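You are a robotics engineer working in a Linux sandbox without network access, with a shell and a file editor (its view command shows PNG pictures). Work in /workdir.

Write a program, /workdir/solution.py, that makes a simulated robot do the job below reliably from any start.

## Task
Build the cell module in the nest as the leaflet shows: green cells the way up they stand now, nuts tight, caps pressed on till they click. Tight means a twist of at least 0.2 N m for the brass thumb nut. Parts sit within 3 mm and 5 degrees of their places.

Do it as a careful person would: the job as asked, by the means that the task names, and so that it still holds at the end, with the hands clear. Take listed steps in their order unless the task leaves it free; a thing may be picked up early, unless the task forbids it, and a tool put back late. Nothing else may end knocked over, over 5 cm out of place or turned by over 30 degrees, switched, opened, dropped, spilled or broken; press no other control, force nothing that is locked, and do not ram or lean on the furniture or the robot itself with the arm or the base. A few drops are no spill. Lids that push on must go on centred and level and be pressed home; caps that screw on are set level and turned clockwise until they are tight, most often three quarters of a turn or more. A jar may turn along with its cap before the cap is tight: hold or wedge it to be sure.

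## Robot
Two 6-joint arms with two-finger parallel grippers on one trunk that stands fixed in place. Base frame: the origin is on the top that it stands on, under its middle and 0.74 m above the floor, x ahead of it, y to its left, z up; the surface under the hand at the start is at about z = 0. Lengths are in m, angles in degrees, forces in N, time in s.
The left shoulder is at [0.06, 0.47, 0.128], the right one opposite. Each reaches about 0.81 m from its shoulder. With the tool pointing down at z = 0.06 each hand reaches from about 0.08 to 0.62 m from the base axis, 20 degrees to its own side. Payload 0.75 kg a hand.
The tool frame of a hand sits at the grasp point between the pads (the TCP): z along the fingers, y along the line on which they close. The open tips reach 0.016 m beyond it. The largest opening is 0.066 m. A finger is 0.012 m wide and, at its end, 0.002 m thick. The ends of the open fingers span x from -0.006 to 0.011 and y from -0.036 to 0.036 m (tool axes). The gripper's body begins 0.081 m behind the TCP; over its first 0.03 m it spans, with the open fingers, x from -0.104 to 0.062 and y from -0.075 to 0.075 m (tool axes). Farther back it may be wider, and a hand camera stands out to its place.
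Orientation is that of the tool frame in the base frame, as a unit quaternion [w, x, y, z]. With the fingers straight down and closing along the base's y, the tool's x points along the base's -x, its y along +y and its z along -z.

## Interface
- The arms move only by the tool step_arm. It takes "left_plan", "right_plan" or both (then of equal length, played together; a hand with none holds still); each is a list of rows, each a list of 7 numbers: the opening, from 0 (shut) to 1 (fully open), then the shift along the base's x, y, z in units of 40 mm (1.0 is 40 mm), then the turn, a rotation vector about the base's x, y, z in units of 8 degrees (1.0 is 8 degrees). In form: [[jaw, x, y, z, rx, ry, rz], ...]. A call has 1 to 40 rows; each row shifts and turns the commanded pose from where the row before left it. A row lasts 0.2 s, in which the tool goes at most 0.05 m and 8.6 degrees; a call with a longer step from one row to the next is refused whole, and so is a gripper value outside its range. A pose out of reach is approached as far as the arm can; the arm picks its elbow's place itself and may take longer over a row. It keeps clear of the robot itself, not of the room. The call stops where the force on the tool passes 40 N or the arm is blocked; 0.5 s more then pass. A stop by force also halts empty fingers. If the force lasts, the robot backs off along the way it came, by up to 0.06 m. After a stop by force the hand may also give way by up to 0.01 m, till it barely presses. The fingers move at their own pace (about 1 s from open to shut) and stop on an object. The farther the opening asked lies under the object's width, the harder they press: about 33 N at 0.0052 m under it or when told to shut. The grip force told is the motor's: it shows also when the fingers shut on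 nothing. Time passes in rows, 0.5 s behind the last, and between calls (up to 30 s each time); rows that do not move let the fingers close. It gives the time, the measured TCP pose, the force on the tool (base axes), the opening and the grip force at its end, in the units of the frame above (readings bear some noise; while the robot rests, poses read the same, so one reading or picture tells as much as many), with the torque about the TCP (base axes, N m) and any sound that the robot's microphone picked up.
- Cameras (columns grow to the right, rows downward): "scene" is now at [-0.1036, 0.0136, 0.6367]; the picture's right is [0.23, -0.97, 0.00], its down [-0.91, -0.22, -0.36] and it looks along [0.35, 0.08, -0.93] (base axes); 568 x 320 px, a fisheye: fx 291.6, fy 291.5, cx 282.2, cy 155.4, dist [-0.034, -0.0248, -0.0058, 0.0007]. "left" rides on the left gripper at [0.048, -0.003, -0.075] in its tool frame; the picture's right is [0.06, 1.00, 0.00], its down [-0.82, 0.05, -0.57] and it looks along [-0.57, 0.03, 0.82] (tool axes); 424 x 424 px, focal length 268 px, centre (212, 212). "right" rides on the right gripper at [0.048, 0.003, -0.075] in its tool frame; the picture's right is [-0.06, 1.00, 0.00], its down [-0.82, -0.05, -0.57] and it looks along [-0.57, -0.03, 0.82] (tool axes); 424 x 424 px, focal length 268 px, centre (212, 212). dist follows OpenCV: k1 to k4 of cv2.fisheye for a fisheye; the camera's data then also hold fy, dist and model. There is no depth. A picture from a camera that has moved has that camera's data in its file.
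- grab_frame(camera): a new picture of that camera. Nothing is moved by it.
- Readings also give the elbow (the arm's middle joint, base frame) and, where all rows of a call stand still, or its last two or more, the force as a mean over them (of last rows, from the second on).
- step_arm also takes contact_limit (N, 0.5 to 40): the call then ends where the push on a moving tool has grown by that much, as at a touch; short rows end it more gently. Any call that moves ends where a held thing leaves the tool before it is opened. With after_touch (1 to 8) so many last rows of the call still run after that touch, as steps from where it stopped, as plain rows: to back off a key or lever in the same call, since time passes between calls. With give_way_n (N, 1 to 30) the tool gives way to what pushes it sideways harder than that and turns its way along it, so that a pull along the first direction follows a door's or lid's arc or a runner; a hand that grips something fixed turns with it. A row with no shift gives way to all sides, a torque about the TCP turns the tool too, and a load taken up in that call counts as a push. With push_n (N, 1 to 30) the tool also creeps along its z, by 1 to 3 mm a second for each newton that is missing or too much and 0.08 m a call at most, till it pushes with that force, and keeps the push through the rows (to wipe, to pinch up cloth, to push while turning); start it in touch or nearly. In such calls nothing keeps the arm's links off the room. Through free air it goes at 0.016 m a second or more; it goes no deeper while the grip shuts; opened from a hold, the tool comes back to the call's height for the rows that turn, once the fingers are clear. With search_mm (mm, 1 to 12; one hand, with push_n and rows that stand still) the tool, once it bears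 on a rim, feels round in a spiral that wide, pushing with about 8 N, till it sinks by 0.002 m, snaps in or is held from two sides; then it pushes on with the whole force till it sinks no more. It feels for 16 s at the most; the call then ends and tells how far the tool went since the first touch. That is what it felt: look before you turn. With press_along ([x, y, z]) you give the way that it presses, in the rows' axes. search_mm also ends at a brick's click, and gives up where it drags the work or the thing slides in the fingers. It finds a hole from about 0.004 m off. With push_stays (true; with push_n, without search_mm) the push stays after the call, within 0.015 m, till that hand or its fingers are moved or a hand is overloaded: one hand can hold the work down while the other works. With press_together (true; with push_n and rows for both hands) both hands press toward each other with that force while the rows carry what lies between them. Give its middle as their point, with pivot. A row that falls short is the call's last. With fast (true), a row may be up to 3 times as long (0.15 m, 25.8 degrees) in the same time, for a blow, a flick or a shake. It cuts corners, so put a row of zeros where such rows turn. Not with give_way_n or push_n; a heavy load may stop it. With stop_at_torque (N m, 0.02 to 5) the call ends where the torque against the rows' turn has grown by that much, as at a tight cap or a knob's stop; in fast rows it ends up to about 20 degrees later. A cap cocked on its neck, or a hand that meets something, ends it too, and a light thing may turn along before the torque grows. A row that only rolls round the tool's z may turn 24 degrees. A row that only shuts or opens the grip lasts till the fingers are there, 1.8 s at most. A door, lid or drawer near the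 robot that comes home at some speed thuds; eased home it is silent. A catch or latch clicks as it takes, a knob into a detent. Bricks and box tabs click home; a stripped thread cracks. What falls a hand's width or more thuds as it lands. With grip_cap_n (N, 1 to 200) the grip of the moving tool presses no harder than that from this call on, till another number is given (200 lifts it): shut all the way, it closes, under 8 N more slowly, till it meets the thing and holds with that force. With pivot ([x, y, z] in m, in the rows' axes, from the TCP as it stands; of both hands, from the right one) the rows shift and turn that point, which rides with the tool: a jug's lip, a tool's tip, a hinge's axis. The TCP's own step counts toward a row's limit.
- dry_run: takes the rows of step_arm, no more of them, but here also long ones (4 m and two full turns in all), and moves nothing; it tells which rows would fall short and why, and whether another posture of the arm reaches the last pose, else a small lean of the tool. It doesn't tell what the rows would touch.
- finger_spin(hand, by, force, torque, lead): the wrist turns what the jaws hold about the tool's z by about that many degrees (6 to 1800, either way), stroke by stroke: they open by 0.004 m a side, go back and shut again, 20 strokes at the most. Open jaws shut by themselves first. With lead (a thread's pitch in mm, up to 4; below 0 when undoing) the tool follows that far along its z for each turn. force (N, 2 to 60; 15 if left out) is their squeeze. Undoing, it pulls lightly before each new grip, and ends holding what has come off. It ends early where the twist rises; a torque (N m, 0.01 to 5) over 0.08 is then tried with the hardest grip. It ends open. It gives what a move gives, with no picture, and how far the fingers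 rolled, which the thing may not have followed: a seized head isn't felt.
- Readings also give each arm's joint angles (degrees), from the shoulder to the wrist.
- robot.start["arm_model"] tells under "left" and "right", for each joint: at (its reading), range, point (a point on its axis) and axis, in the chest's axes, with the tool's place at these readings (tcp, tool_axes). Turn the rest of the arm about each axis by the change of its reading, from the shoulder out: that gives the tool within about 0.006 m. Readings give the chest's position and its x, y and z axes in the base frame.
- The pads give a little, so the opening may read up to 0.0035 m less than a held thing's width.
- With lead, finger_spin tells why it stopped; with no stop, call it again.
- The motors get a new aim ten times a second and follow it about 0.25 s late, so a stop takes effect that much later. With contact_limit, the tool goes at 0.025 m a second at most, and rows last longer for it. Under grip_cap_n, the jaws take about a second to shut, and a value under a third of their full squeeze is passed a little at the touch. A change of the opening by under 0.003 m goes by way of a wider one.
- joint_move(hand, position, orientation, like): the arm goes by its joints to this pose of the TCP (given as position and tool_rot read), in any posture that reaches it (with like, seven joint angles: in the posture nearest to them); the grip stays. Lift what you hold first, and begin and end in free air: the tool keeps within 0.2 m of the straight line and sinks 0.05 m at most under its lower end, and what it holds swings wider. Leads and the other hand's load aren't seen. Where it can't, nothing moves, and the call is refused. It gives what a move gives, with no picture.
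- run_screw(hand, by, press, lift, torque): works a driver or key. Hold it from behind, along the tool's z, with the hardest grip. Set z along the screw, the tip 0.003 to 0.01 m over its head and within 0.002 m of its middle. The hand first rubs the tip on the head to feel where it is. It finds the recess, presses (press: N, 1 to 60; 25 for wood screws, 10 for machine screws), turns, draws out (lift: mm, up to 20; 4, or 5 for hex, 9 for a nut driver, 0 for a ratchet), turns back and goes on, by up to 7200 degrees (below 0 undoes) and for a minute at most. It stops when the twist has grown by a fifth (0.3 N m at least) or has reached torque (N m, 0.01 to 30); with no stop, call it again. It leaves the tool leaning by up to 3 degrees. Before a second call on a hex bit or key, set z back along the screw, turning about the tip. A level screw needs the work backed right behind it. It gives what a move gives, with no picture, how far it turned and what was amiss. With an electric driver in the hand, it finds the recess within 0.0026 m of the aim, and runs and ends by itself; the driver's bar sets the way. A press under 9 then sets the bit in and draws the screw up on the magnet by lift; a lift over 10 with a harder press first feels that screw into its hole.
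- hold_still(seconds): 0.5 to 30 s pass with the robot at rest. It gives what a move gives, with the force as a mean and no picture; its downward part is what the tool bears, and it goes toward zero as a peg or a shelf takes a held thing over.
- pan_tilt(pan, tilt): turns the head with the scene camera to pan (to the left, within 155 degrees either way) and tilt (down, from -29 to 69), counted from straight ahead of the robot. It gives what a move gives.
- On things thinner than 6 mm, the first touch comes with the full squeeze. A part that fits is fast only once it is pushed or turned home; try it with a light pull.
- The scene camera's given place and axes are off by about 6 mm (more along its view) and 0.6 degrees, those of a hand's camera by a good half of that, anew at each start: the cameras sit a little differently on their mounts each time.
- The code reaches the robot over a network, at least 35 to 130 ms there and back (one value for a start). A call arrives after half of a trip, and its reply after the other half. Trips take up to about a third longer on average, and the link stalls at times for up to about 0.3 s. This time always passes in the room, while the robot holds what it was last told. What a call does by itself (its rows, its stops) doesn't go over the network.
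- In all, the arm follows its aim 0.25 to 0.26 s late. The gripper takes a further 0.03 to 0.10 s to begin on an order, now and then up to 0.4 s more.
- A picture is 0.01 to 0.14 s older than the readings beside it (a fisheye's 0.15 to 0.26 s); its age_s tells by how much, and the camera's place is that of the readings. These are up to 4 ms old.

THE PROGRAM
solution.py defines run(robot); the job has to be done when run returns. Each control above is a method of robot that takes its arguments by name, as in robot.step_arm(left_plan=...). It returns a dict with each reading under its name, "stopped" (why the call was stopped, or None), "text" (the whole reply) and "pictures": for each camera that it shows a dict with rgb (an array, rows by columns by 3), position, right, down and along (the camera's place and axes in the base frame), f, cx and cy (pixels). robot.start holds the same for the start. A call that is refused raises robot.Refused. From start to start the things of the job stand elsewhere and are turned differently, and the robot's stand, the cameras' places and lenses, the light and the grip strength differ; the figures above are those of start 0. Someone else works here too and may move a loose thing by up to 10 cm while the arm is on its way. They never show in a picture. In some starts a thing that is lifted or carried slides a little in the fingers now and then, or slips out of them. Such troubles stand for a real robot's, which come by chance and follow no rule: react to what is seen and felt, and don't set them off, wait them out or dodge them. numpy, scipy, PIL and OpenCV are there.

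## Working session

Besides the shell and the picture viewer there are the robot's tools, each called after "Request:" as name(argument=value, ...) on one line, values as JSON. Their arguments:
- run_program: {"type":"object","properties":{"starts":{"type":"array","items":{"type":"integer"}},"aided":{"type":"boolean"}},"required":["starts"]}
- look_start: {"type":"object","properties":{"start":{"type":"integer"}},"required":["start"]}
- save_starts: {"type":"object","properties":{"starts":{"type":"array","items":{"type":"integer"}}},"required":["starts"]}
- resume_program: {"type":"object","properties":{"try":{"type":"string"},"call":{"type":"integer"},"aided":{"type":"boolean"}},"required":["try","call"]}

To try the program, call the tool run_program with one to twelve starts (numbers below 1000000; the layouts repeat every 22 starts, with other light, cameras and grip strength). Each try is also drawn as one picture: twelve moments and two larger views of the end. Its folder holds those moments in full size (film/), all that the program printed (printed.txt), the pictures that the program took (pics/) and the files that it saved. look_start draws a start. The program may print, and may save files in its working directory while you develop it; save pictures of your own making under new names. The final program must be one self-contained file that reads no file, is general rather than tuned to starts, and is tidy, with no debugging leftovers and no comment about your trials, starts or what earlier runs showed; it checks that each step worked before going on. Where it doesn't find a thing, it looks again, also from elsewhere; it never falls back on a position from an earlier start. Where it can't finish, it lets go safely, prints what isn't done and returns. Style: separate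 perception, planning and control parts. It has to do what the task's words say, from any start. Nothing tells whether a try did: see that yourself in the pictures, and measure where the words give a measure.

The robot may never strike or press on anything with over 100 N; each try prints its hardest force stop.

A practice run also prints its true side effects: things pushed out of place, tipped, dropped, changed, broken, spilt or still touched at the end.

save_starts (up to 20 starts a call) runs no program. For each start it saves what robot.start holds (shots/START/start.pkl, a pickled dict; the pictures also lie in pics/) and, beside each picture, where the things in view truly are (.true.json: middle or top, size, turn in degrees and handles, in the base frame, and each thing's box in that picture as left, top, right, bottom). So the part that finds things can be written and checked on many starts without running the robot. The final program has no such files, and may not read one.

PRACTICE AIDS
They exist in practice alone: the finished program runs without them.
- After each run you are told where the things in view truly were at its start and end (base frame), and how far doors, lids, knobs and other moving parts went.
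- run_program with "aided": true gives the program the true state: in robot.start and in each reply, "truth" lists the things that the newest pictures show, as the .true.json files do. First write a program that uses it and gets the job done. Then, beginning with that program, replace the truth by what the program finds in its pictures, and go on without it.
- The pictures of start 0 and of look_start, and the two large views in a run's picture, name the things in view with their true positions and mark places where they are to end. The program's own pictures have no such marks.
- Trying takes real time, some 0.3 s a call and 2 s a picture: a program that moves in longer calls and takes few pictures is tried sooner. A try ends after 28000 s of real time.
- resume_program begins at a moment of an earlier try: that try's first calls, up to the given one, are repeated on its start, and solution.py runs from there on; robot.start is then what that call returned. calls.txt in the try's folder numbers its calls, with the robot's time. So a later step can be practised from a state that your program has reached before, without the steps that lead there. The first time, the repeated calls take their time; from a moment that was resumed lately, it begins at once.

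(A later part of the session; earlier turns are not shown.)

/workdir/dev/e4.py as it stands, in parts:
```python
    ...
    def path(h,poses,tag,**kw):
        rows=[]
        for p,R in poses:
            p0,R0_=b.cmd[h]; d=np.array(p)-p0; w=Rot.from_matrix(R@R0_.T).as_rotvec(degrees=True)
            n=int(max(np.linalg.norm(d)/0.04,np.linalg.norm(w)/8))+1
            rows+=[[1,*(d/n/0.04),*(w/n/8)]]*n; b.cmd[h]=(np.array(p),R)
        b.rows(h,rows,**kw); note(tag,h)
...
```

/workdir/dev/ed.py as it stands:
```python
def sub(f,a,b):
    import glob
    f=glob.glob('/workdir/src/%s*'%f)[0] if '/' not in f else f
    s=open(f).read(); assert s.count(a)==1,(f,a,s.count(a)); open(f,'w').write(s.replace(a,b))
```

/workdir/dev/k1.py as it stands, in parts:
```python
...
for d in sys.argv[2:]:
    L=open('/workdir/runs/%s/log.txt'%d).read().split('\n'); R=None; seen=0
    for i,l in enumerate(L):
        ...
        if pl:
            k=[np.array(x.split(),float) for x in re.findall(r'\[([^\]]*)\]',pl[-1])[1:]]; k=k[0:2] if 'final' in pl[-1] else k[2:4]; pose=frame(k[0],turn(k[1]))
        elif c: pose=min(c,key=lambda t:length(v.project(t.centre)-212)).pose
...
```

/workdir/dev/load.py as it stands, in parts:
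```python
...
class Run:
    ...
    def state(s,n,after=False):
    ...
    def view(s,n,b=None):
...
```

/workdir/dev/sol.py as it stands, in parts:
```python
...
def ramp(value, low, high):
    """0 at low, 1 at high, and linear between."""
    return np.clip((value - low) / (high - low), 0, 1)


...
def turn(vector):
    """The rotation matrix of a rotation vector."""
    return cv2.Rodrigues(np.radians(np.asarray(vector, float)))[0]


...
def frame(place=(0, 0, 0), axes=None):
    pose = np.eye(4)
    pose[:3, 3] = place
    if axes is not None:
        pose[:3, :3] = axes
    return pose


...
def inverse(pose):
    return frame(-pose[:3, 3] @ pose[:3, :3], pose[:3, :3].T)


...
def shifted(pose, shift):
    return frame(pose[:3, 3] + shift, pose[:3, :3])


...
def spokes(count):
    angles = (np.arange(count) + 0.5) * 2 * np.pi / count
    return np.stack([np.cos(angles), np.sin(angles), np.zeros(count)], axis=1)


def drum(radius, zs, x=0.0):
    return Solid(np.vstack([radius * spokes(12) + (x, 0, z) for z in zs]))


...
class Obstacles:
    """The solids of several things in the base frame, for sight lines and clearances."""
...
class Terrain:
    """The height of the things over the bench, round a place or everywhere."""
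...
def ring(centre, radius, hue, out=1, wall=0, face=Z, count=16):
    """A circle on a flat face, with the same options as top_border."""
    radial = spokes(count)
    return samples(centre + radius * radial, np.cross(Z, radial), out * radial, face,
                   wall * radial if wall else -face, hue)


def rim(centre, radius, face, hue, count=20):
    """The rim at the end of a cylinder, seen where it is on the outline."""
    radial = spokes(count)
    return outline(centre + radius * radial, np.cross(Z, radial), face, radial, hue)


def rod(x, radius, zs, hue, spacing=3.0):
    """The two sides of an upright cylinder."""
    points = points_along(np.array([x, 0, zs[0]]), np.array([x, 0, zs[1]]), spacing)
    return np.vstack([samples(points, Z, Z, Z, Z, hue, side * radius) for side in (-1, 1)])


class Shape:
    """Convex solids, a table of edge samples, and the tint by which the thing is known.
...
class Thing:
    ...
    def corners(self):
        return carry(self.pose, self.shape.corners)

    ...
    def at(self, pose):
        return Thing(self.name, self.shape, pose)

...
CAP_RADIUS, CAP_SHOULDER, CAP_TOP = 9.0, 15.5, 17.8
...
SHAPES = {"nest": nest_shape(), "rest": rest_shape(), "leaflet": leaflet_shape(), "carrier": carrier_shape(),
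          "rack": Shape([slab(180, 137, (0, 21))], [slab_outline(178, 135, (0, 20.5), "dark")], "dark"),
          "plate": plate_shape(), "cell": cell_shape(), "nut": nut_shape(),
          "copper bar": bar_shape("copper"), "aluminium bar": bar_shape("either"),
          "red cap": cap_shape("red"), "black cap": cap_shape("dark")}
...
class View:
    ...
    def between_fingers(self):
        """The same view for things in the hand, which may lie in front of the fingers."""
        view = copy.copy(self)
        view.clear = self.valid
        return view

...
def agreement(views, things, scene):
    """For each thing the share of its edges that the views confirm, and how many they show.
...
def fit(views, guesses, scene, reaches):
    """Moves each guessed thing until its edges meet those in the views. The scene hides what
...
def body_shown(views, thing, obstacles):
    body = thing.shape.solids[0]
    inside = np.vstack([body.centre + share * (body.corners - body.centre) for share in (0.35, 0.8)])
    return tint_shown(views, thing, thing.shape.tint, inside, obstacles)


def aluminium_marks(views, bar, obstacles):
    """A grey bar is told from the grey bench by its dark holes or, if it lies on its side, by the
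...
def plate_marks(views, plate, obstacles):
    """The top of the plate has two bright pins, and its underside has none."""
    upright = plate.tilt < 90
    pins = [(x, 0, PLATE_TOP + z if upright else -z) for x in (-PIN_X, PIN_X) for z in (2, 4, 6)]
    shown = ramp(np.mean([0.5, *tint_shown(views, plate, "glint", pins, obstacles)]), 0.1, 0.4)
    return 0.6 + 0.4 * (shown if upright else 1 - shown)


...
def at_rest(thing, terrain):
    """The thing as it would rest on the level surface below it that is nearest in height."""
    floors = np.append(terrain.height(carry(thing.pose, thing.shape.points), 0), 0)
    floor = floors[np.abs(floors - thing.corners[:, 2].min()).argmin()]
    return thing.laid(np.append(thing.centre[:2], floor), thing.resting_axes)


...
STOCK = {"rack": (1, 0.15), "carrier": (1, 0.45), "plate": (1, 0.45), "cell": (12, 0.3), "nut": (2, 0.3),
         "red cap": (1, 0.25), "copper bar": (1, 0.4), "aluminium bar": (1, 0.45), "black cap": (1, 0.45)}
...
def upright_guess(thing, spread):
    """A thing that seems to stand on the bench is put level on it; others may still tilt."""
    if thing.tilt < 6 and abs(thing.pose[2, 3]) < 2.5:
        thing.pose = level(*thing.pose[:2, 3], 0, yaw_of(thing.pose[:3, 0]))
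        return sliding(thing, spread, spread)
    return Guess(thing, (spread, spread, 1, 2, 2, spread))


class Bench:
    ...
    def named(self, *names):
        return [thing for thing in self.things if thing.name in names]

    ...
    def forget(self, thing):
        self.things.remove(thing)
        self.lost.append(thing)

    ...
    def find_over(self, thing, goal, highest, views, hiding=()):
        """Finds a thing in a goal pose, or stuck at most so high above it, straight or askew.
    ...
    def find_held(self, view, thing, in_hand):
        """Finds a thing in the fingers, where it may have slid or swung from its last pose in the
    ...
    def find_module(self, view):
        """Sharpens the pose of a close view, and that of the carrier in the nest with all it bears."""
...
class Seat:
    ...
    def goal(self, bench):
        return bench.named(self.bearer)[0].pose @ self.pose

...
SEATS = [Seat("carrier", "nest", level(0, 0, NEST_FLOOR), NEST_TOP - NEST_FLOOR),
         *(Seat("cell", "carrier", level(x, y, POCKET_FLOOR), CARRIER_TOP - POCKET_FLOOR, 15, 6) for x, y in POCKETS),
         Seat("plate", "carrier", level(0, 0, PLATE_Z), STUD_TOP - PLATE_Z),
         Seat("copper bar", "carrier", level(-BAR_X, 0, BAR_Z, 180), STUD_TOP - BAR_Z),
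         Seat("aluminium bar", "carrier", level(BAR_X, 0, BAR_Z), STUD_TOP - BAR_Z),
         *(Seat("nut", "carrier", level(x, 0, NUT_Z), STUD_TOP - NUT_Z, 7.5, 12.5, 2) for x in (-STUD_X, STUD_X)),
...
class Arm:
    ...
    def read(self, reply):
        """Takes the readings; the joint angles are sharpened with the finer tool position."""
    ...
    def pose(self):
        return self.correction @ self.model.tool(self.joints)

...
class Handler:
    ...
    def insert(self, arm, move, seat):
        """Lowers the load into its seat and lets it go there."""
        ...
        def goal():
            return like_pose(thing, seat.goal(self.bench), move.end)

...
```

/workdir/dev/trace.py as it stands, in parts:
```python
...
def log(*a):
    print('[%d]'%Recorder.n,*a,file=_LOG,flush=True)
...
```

```bash
cd /workdir && cat > dev/k7.py <<'E'
from load import *
import re,sol
np.set_printoptions(precision=2,suppress=True,linewidth=220)
def contour(hue,count): return [rim(0*Z,CAP_RADIUS,-Z,hue,count),rim(CAP_SHOULDER*Z,CAP_RADIUS,Z,hue,count),rod(0,CAP_RADIUS,(1,CAP_SHOULDER-1),hue,2.0)]
top=ring(CAP_TOP*Z,6.8,'any',count=20)
V={'any':[*contour('any',28),top],'red':[*contour('red',28)],'both':[*contour('red',28),*contour('any',28),top]}
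for d in sys.argv[1:]:
    L=open('/workdir/runs/%s/log.txt'%d).read().split('\n'); k=[i for i,l in enumerate(L) if 'PLAN red cap' in l and 'final' in l]
    if not k: continue
    L=L[k[-1]:]; a=[np.array(x.split(),float) for x in re.findall(r'\[([^\]]*)\]',L[0])[1:]]; grip=frame(a[2],turn(a[3]))
    R=Run(d); s=[int(l[1:l.index(']')]) for l in L if '  sight' in l]; o=[int(l[1:l.index(']')]) for l in L if '  over red' in l]
    if not s or not o: continue
    row=[]
    for n,kind in ((s[0],'held'),(s[-1],'held'),(o[-1],'over')):
        b=R.state(n); v=R.view(n,b); b.bench.find_module(v); cap=b.bench.named('red cap')[0]; out=[]
        for key,det in V.items():
            SHAPES['red cap'].details=np.vstack(det)
            if kind=='held': _,sc=b.bench.find_held(v,cap,inverse(grip))
            else: sc=b.bench.find_over(cap,SEATS[-1].goal(b.bench),15,[v.between_fingers()],[v.fingers])
            out.append((sc,cap.pose[:3,3].copy()))
        row.append('%s %.2f/%.2f/%.2f %s %s'%(kind,*[x[0] for x in out],(out[1][1]-out[0][1]).round(1),(out[2][1]-out[0][1]).round(1)))
    print(d[:3]+d[9:],' | '.join(row),flush=True)
E
cd dev && (python k7.py $(cd ../runs; ls -d 033_start* 034_start* | grep -v link | grep -v png) > ../tmp/a.txt & python k7.py $(cd ../runs; ls -d 032_start* 029_start* | grep -v link| grep -v png) > ../tmp/b.txt; wait); cat ../tmp/a.txt ../tmp/b.txt
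```

```text
03334 held 0.88/0.89/0.89 [-0.  -0.1 -0.1] [-0.  -0.1  0.2] | held 0.79/0.83/0.81 [-0.  -0.1  0. ] [ 0.  -0.1  0.3] | over 0.70/0.76/0.80 [0.1 0.1 0. ] [0.1 0.1 0.2]
03338 held 0.80/0.63/0.75 [ 0.2 -0.1 -2.3] [-0.   0.1 -0.2] | held 0.84/0.63/0.76 [ 0.1 -0.4 -2.4] [-0.  -0.  -0.1] | over 0.74/0.78/0.83 [-0.1  0.2  0.5] [ 0.   0.  -0.3]
03359 held 0.80/0.66/0.78 [ 0.1  0.2 -0.1] [ 0.2  0.3 -0.4] | held 0.70/0.88/0.79 [ 0.4  0.7 -0.4] [ 0.4  0.7 -0.5] | over 0.79/0.76/0.87 [ 0.1  0.2 -0.8] [ 0.   0.2 -0.5]
03363 held 0.90/0.67/0.80 [ 0.   0.1 -0.2] [ 0.   0.  -0.1] | held 0.84/0.81/0.81 [ 0.1  0.3 -0.3] [ 0.   0.1 -0.2] | over 0.75/0.74/0.83 [-0.1  0.1  0.4] [-0.1  0.1  0.3]
03371 held 0.89/0.68/0.81 [ 0.1  0.  -0.3] [ 0. -0.  0.] | held 0.83/0.81/0.81 [ 0.   0.1 -0.2] [ 0.   0.1 -0. ] | over 0.77/0.77/0.85 [-0.1  0.3 -0. ] [-0.   0.2  0.1]
03413 held 0.89/0.82/0.85 [ 0.   0.3 -0.1] [ 0.   0.1 -0.2] | held 0.75/0.74/0.78 [ 0.   0.3 -0.6] [-0.   0.1 -0.7] | over 0.66/0.77/0.79 [ 0.1 -0.  -0.1] [-0.  -0.3  0.7]
03417 held 0.85/0.78/0.83 [-0.  -0.2  0.1] [ 0.   0.2 -0.1] | held 0.84/0.87/0.86 [ 0.  -0.1  0.1] [0.1 0.1 0. ] | over 0.67/0.75/0.80 [ 0.1  0.2 -0.4] [ 0.1  0.2 -0.1]
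0344 held 0.84/0.54/0.73 [-0.  -0.2 -0.1] [ 0.  -0.1  0. ] | held 0.74/0.61/0.66 [ 0.1  0.6 -2.4] [-0.  -0.  -0.3] | over 0.59/0.78/0.76 [ 1.4 -0.5  0.6] [ 1.2 -0.1 -1.1]
03485 held 0.92/0.66/0.80 [ 0.   0.1 -0.4] [ 0.   0.  -0.2] | held 0.85/0.76/0.82 [-0.   0.1 -0.2] [-0.   0.  -0.1] | over 0.76/0.78/0.86 [-0.1 -0.1  0.8] [-0.  -0.2  0.9]Traceback (most recent call last):
  File "/workdir/dev/k7.py", line 15, in <module>
    b=R.state(n); v=R.view(n,b); b.bench.find_module(v); cap=b.bench.named('red cap')[0]; out=[]
                                                             ~~~~~~~~~~~~~~~~~~~~~~~~^^^
IndexError: list index out of range
```

```bash
cd /workdir && python - <<'E'
import sys; sys.path.insert(0,'/workdir/dev')
from ed import sub
sub('20','''    return Shape([drum(CAP_RADIUS, (0, CAP_TOP))], contour(tint, 20), tint,
                 [*contour("any", 28), ring(CAP_TOP * Z, 6.8, "any", count=20)])''',
'''    details = [*contour("any", 28), ring(CAP_TOP * Z, 6.8, "any", count=20), *(contour(tint, 28) if tint == "red" else [])]
    return Shape([drum(CAP_RADIUS, (0, CAP_TOP))], contour(tint, 20), tint, details)''')
sub('35','''def credibility(views, things, scene):
    """How well the views bear out each of the things, from 0 to 1."""
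    obstacles = Obstacles(scene)
    shares, seen = agreement(views, things, scene)
    scores = shares * seen / (seen + 8)
    for number, thing in enumerate(things):
        scores[number] *= ramp(np.mean([0.5, *body_shown(views, thing, obstacles)]), 0, 0.7)
        if thing.name == "aluminium bar":
            scores[number] *= aluminium_marks(views, thing, obstacles)
        if thing.name == "plate":
            scores[number] *= plate_marks(views, thing, obstacles)
    return scores
''','''def conformity(views, things, scene):
    """How well the views bear out the edges and the tint of each of the things, from 0 to 1."""
    obstacles = Obstacles(scene)
    shares, seen = agreement(views, things, scene)
    tints = np.array([np.mean([0.5, *body_shown(views, thing, obstacles)]) for thing in things])
    return shares * seen / (seen + 8) * ramp(tints, 0, 0.7)


def credibility(views, things, scene):
    """The conformity of things of one name, times that of their telling marks if they have any."""
    marks, obstacles = {"aluminium bar": aluminium_marks, "plate": plate_marks}.get(things[0].name), Obstacles(scene)
    return conformity(views, things, scene) * [marks(views, thing, obstacles) if marks else 1 for thing in things]
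''')
sub('40','''        fit(views, [upright_guess(thing, 4)], others, (12, 8, 5, 3, 2, 2))
        score = credibility(views, [thing], others)[0]
        thing.pose = shifted(thing.pose, Z * max(0, -thing.corners[:, 2].min()))
        return score > 0.7 * STOCK[thing.name][1]
''','''        trials = [thing.at(shifted(thing.pose, offset)) for offset in (0 * X, *5 * spokes(4))]
        trials.append(at_rest(thing, Terrain(others, thing.centre)))
        fit(views, [upright_guess(trial, 4) for trial in trials], others, (12, 8, 5, 3, 2, 2))
        scores = conformity(views, trials, others)
        best = trials[0] if scores[0] > scores.max() - 0.08 else trials[scores.argmax()]
        thing.pose = shifted(best.pose, Z * max(0, -best.corners[:, 2].min()))
        return scores.max() > 0.36
''')
sub('40','''        self.things.remove(thing)
        self.lost.append(thing)
''','''        if thing in self.things:
            self.things.remove(thing)
            self.lost.append(thing)
''')
sub('70','''        if self.trouble.thing in self.bench.things:
            self.bench.forget(self.trouble.thing)
''','''        self.bench.forget(self.trouble.thing)
''')
E
cat src/25_robot.py src/50_control.py
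```

```text
# ======================================================================================
# The robot's geometry
# ======================================================================================

HANDS = ("left", "right")
FULL_OPENING = 66.0
UPPER_ARM, FOREARM, WRIST_TO_TOOL = np.array([59.5, 0, 300.0]), 300.0, 200.0
JOINT_LOW = np.array([-175, -104, 2, -175, -105, -175.0])
JOINT_HIGH = np.array([175, 70, 178, 175, 126, 175.0])
MAST_ENDS = np.array([(-5, 0, 100), (-140, 0, 500.0)])


def tool_axes(heading, pitch=0.0, roll=0.0):
    """Fingers down, leaning by pitch towards the heading; the camera is on the rear side."""
    return turn(Z * heading) @ turn(-Y * pitch) @ turn(X * roll) @ np.diag([-1.0, 1, -1])


class ArmModel:
    """An arm's kinematics, with the errors that the calibration finds, and with the tool poses
    that plans should shun because something has just gone wrong there."""

    # Joint offsets (6), the camera's shift and turn on its mount (6), the shoulder's (5).
    ERROR_SPREAD = np.array([1.5, 1, 1, 3, 3, 3, 3, 3, 3, 0.35, 0.35, 0.35, 3, 3, 2, 0.4, 0.4])

    def __init__(self, hand):
        self.hand = hand
        self.side = 1 if hand == "left" else -1
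        self.shoulder = np.array([60.0, 470.0 * self.side, 128.0])
        self.mount, self.shunned = np.eye(4), []
        self.errors = np.zeros(len(self.ERROR_SPREAD))

    def links(self, joints):
        """The nominal poses of upper arm, forearm and tool."""
        upper = frame(self.shoulder, turn(-self.side * Z * joints[0]) @ turn(Y * joints[1]))
        fore = upper @ frame(UPPER_ARM, turn(Y * joints[2]))
        wrist = (turn(-self.side * Z * joints[3]) @ turn(Y * joints[4])
                 @ turn(-self.side * Z * joints[5]))
        return upper, fore, fore @ frame(FOREARM * Z + WRIST_TO_TOOL * wrist[:, 2], wrist)

    def nominal(self, joints):
        return self.links(joints)[2]

    def body(self, joints, opening):
        """The arm's moving parts as things."""
        shapes = (UPPER_ARM_SHAPE, FOREARM_SHAPE, hand_shape(round(opening)))
        return [Thing("arm", shape, self.stand(self.errors) @ pose)
                for shape, pose in zip(shapes, self.links(joints + self.errors[:6]))]

    def jacobian(self, joints):
        """The tool's shift and turn for one degree of each joint."""
        pose = self.nominal(joints)
        changes = np.array([self.nominal(joints + change) - pose for change in 1e-4 * np.eye(6)]) / 1e-4
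        spins = changes[:, :3, :3] @ pose[:3, :3].T
        return np.vstack([changes[:, :3, 3].T, np.degrees(spins[:, [2, 0, 1], [1, 2, 0]]).T])

    def stand(self, errors):
        return nudged(frame(self.shoulder), np.append(errors[12:], 0)) @ frame(-self.shoulder)

    def tool(self, joints, errors=None):
        """Where the tool truly is at these joint readings."""
        errors = self.errors if errors is None else errors
        return self.stand(errors) @ self.nominal(joints + errors[:6])

    def camera_in_tool(self, errors=None):
        return nudged(self.mount, (self.errors if errors is None else errors)[6:12])

    def camera(self, joints, errors=None):
        return self.tool(joints, errors) @ self.camera_in_tool(errors)

    def effects(self, joints):
        """How the camera is nudged by one unit of each error."""
        camera = self.camera(joints)
        return np.transpose([step_between(camera, self.camera(joints, self.errors + change))
                             for change in 0.01 * np.eye(len(self.errors))]) / 0.01

    def nominal_joints(self, poses):
        """Joint angles for a stack of nominal tool poses; NaN where they are out of reach."""
        axes = poses[..., :3, :3]
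        wrist = poses[..., :3, 3] - WRIST_TO_TOOL * axes[..., 2] - self.shoulder
        upper, crook = length(UPPER_ARM), math.atan2(UPPER_ARM[0], UPPER_ARM[2])
        cosine = (dot(wrist, wrist) - upper ** 2 - FOREARM ** 2) / (2 * upper * FOREARM)
        bend = np.arccos(np.where(np.abs(cosine) < 1, cosine, np.nan))
        swing = np.arctan2(wrist[..., 1], wrist[..., 0])
        lean = (np.arctan2(length(wrist[..., :2]), wrist[..., 2])
                - np.arctan2(FOREARM * np.sin(bend), upper + FOREARM * np.cos(bend)))
        outward = np.stack([np.cos(swing), np.sin(swing), 0 * swing], axis=-1)
        sine, cosine = np.sin(lean + bend)[..., None], np.cos(lean + bend)[..., None]
        fore = np.stack([cosine * outward - sine * Z, np.cross(Z, outward),
                         sine * outward + cosine * Z], axis=-2)
        rest = fore @ axes
        return np.degrees(np.stack([
            -self.side * swing, lean - crook, bend + crook,
            -self.side * np.arctan2(rest[..., 1, 2], rest[..., 0, 2]),
            np.arccos(np.clip(rest[..., 2, 2], -1, 1)),
            -self.side * np.arctan2(rest[..., 2, 1], -rest[..., 2, 0])], axis=-1))

    def joints(self, poses):
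        """The joint readings at which the tool is truly at these poses."""
        return self.nominal_joints(inverse(self.stand(self.errors)) @ poses) - self.errors[:6]

    def reaches(self, poses):
        """Whether the poses can be held with the arm clearly bent, off its joint limits and
        clear of the mast."""
        joints = self.joints(poses)
        within = (joints > JOINT_LOW + 4) & (joints < JOINT_HIGH - 4)
        return within.all(-1) & (joints[..., 2] > 28) & (joints[..., 4] > 15) & (self.mast_gap(joints) > 82)

    def mast_gap(self, joints):
        """How far the forearm's axis stays from the mast's."""
        swing, lean, bend = np.radians(np.moveaxis(joints[..., :3, None], -2, 0))
        outward = np.cos(swing) * X - self.side * np.sin(swing) * Y
        upper, fore = lean + math.atan2(UPPER_ARM[0], UPPER_ARM[2]), lean + bend
        elbow = self.shoulder + length(UPPER_ARM) * (np.sin(upper) * outward + np.cos(upper) * Z)
        points = elbow + np.multiply.outer(np.linspace(60, FOREARM + 20, 7), np.sin(fore) * outward + np.cos(fore) * Z)
        return length(np.cross(points - MAST_ENDS[0], unit(MAST_ENDS[1] - MAST_ENDS[0]))).min(0)


# Sections of a finger: z, its span in x, and its span outwards from the opening.
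FINGER = ((16, (-2.5, 7.5), (0, 1.5)), (-30, (-23, 20), (3.2, 24.5)),
          (-50, (-32, 25.4), (4.7, 28)), (-74, (-25, 18), (6.5, 28)))
TIP, PAD_X = FINGER[0][0], 2.5
PALM = [block((-31, 17), (-78, 78), (-97, -73)), block((-43, 20), (-30, 30), (-134, -97)),
        block((-118, -43), (-26, 26), (-138, -97)), block((17, 58), (-12, 12), (-93, -73)),
        block((-45, 45), (-45, 45), (-228, -134))]


@functools.cache
def fingers_shape(opening):
    return Shape([Solid([(x, side * (opening / 2 + y), z) for z, xs, ys in FINGER for x in xs for y in ys])
                  for side in (-1, 1)])


@functools.cache
def hand_shape(opening):
    return Shape([*PALM, *fingers_shape(opening).solids])


UPPER_ARM_SHAPE = Shape([block((-25, 25), (-55, 55), (-30, 325)), block((0, 90), (-55, 55), (265, 335))])
FOREARM_SHAPE = Shape([block((-30, 30), (-50, 50), (-30, 320))])
ARM_STAND = Shape([drum(110, (0, 16)), drum(68, (16, 150)), block((-200, 0), (-50, 50), (0, 75))])
MAST = Shape([drum(52, (0, 65)), drum(40, (65, 112)), Solid(np.vstack([20 * spokes(12) + end for end in MAST_ENDS]))])
STANDS = [Thing("mast", MAST, np.eye(4)), *(Thing("stand", ARM_STAND, level(60, y)) for y in (-470, 470))]


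# ======================================================================================
# Control: the arms
# ======================================================================================

ROW_SHIFT, ROW_TURN, MOST_ROWS = 40.0, 8.0, 40
TRUSTED_CALLS = 25

# By how much a joint's command must lead it, against friction and sag, to move it forwards or
# backwards. The shoulder's backward lead grows with the tool's distance.
FORWARD_LEAD = np.array([0.1, -0.32, -0.12, 0.15, 0.12, 0.15])
BACKWARD_LEAD = np.array([-0.1, 0, -0.72, -0.15, -0.22, -0.15])
BACKWARD_LEAD_PER_MM = np.array([0, -0.0032, 0, 0, 0, 0])
STANDING_LEAD = np.array([0, -0.8, -0.4, 0, 0, 0])


class Setback(Exception):
    """A step went wrong. The thing named with it, if any, has to be looked for again."""

    def __init__(self, reason, thing=None):
        super().__init__(reason)
        self.thing = thing


class Load:
    """A thing in the fingers: its pose in the tool's frame, and the opening that holds it."""

    def __init__(self, thing, in_hand, opening):
        self.thing, self.in_hand, self.opening = thing, in_hand, opening


class Arm:
    """One arm. It is told true tool poses, and turns them into commands for its soft joints. Rows
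    are steps, so the command that they add up to is trusted only for some calls, and not past a stop."""

    def __init__(self, rig, hand):
        self.rig, self.hand, self.model = rig, hand, ArmModel(hand)
        self.read(rig.robot.start)
        self.command, self.trust, self.jaw, self.load = self.joints, 0, 1.0, None
        self.model.mount = inverse(self.model.nominal(self.joints)) @ camera_pose(rig.robot.start["pictures"][hand])
        self.correction = np.eye(4)

    def read(self, reply):
        """Takes the readings; the joint angles are sharpened with the finer tool position."""
        joints = np.delete(reply[self.hand + "_joint angles"], 2)
        axes = Rotation.from_quat(np.roll(reply[self.hand + "_tool_rot"], -1)).as_matrix()
        tool = frame(1000 * np.array(reply[self.hand + "_position"]), axes)
        weights = np.array([10, 10, 10, 30, 30, 30.0])
        rows = np.vstack([self.model.jacobian(joints) * weights[:, None], 35 * np.eye(6)])
        misses = np.append(step_between(self.model.nominal(joints), tool) * weights, np.zeros(6))
        self.joints = joints + np.linalg.lstsq(rows, misses, rcond=None)[0]
        self.opening = 1000 * reply[self.hand + "_width"]
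        self.twist = reply[self.hand + "_torque"][2]

    @property
    def pose(self):
        return self.correction @ self.model.tool(self.joints)

    def joints_for(self, pose):
        return self.model.joints(inverse(self.correction) @ pose)

    def points(self, opening=None):
        """Points on the hand and on its load, in the tool's frame."""
        points = hand_points(opening or max(self.opening, self.jaw * FULL_OPENING))
        if self.load:
            return np.vstack([points, carry(self.load.in_hand, self.load.thing.shape.points)])
        return points

    def call(self, control, **arguments):
        """Calls the robot, and keeps track of the load."""
        reply = self.rig.call(control, **arguments)
        if self.load:
            thing = self.load.thing
            thing.pose = self.pose @ self.load.in_hand
            if self.opening < self.load.opening / 3 or "left the tool" in (reply["stopped"] or ""):
                self.load, self.command, self.trust = None, self.joints, 0
                raise Setback(f"the {thing.name} slipped out of the fingers", thing)
        return reply

    def swing(self, joints):
        """Lets the robot find its own way to these joint angles; the command is then known exactly."""
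        target = self.model.nominal(joints)
        quaternion = np.roll(Rotation.from_matrix(target[:3, :3]).as_quat(), 1)
        self.call("joint_move", hand=self.hand, position=(target[:3, 3] / 1000).tolist(),
                  orientation=quaternion.tolist(), like=np.insert(joints, 2, 0).tolist())
        self.command, self.trust = joints, TRUSTED_CALLS

    def collect(self):
        """In free air, makes sure of the command again."""
        if self.trust <= 0:
            self.swing(self.joints + STANDING_LEAD)

    @property
    def rolled(self):
        """How far the hand is turned clockwise from the middle of its range."""
        return -self.model.side * self.joints[5]

    def run(self, commands, **options):
        """One row for each command. After a stop, the command lies where the tool got to."""
        for first in range(0, len(commands), MOST_ROWS):
            batch = np.array([self.command, *commands[first:first + MOST_ROWS]])
            aims = [self.model.nominal(command) for command in batch]
            steps = [step_between(a, b) / np.repeat([ROW_SHIFT, ROW_TURN], 3) for a, b in zip(aims, aims[1:])]
            plan = {self.hand + "_plan": [[self.jaw, *step.tolist()] for step in steps]}
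            reply = self.call("step_arm", **plan, **options)
            self.command, self.trust = batch[-1], self.trust - 1
            if "out of reach" in reply["text"]:
                self.command, self.trust = self.joints + STANDING_LEAD, 0
                raise Setback("the arm fell short")
            if "push_n" in options:
                self.command, self.trust = self.joints, 0
            elif reply["stopped"]:
                between = np.vstack([np.linspace(a, b, 30) for a, b in zip(batch, batch[1:])])
                here = self.model.nominal(self.joints)
                self.command = min(between, key=lambda command: length(step_between(here, self.model.nominal(command))))
                self.trust = 0
            if reply["stopped"]:
                break
        return reply

    def lead_for(self, start, end, lead):
        """The lead that takes the joints from start to end, given the lead that they have."""
        travel, radius = end - start, length(self.model.nominal(end)[:2, 3] - self.model.shoulder[:2])
        usual = np.where(travel > 0, FORWARD_LEAD, BACKWARD_LEAD + radius * BACKWARD_LEAD_PER_MM)
        least = np.where(travel > 0, np.maximum(lead, usual), np.minimum(lead, usual))
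        wanted = least + 0.7 * ramp(np.abs(travel), 0.2, 0.8) * (usual - least)
        return lead + ramp(np.abs(travel), 0.02, 0.08) * (wanted - lead)

    def follow(self, legs, **options):
        """Follows legs of joint angles."""
        if any(np.isnan(leg).any() for leg in legs):
            raise Setback("a pose is out of reach")
        joints, lead, commands = self.joints, np.clip(self.command - self.joints, -2.2, 1.0), []
        for leg in legs:
            wanted = self.lead_for(joints, leg[-1], lead)
            shares = ramp(np.arange(1, len(leg) + 1), 0, min(2, len(leg) / 2))
            commands += list(leg + lead + shares[:, None] * (wanted - lead))
            joints, lead = leg[-1], wanted
        rows = [self.command]
        for command in commands:
            step = step_between(self.model.nominal(rows[-1]), self.model.nominal(command))
            count = max(1, length(step[:3]) / (1.15 * ROW_SHIFT), length(step[3:]) / ROW_TURN)
            rows += list(np.linspace(rows[-1], command, math.ceil(count) + 1)[1:])
        return self.run(rows[1:], **options)

    def glide(self, pose, stride=14.0, **options):
        """Goes to a pose in a straight line, by so many millimetres a row."""
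        start = self.pose
        step = step_between(start, pose)
        count = max(2, math.ceil(max(length(step[:3]) / stride, length(step[3:]) / LEG_TURN)))
        leg = self.joints_for(np.array([nudged(start, step * k / count) for k in range(1, count + 1)]))
        return self.follow([leg[:max(1, np.isfinite(leg).all(1).sum())]], **options)

    def roll(self, angle, stride, **options):
        """Turns the hand clockwise, by so many degrees a row, with the last joint alone."""
        last = -self.model.side * angle * np.eye(6)[5]
        return self.run(np.linspace(self.command, self.command + last, math.ceil(abs(angle) / stride) + 1)[1:], **options)

    def set_fingers(self, opening):
        self.jaw = min(1.0, opening / FULL_OPENING)
        return self.run([self.command])

    def look(self):
        picture = self.rig.robot.grab_frame(camera=self.hand)["pictures"][self.hand]
        return View(picture, self.rig.bodies(self), self.model, self.joints, self.opening)


class Rig:
    """The robot: both arms and the head."""

    def __init__(self, robot):
        self.robot, self.heard = robot, ""
        self.arms = [Arm(self, hand) for hand in HANDS]
        self.models = [arm.model for arm in self.arms]

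    def call(self, control, **arguments):
        try:
            reply = getattr(self.robot, control)(**arguments)
        except self.robot.Refused as refusal:
            raise Setback(f"the robot refused a move ({refusal})") from refusal
        self.heard += reply.get("heard") or ""
        for arm in self.arms:
            arm.read(reply)
        return reply

    def other(self, arm):
        return self.arms[1 - self.arms.index(arm)]

    def look(self, pan, tilt):
        self.call("pan_tilt", pan=pan, tilt=tilt)
        self.call("hold_still", seconds=0.5)
        return View(self.robot.grab_frame(camera="scene")["pictures"]["scene"], self.bodies())

    def bodies(self, but=None):
        return [part for arm in self.arms if arm is not but for part in arm.model.body(arm.joints, arm.opening)]
```

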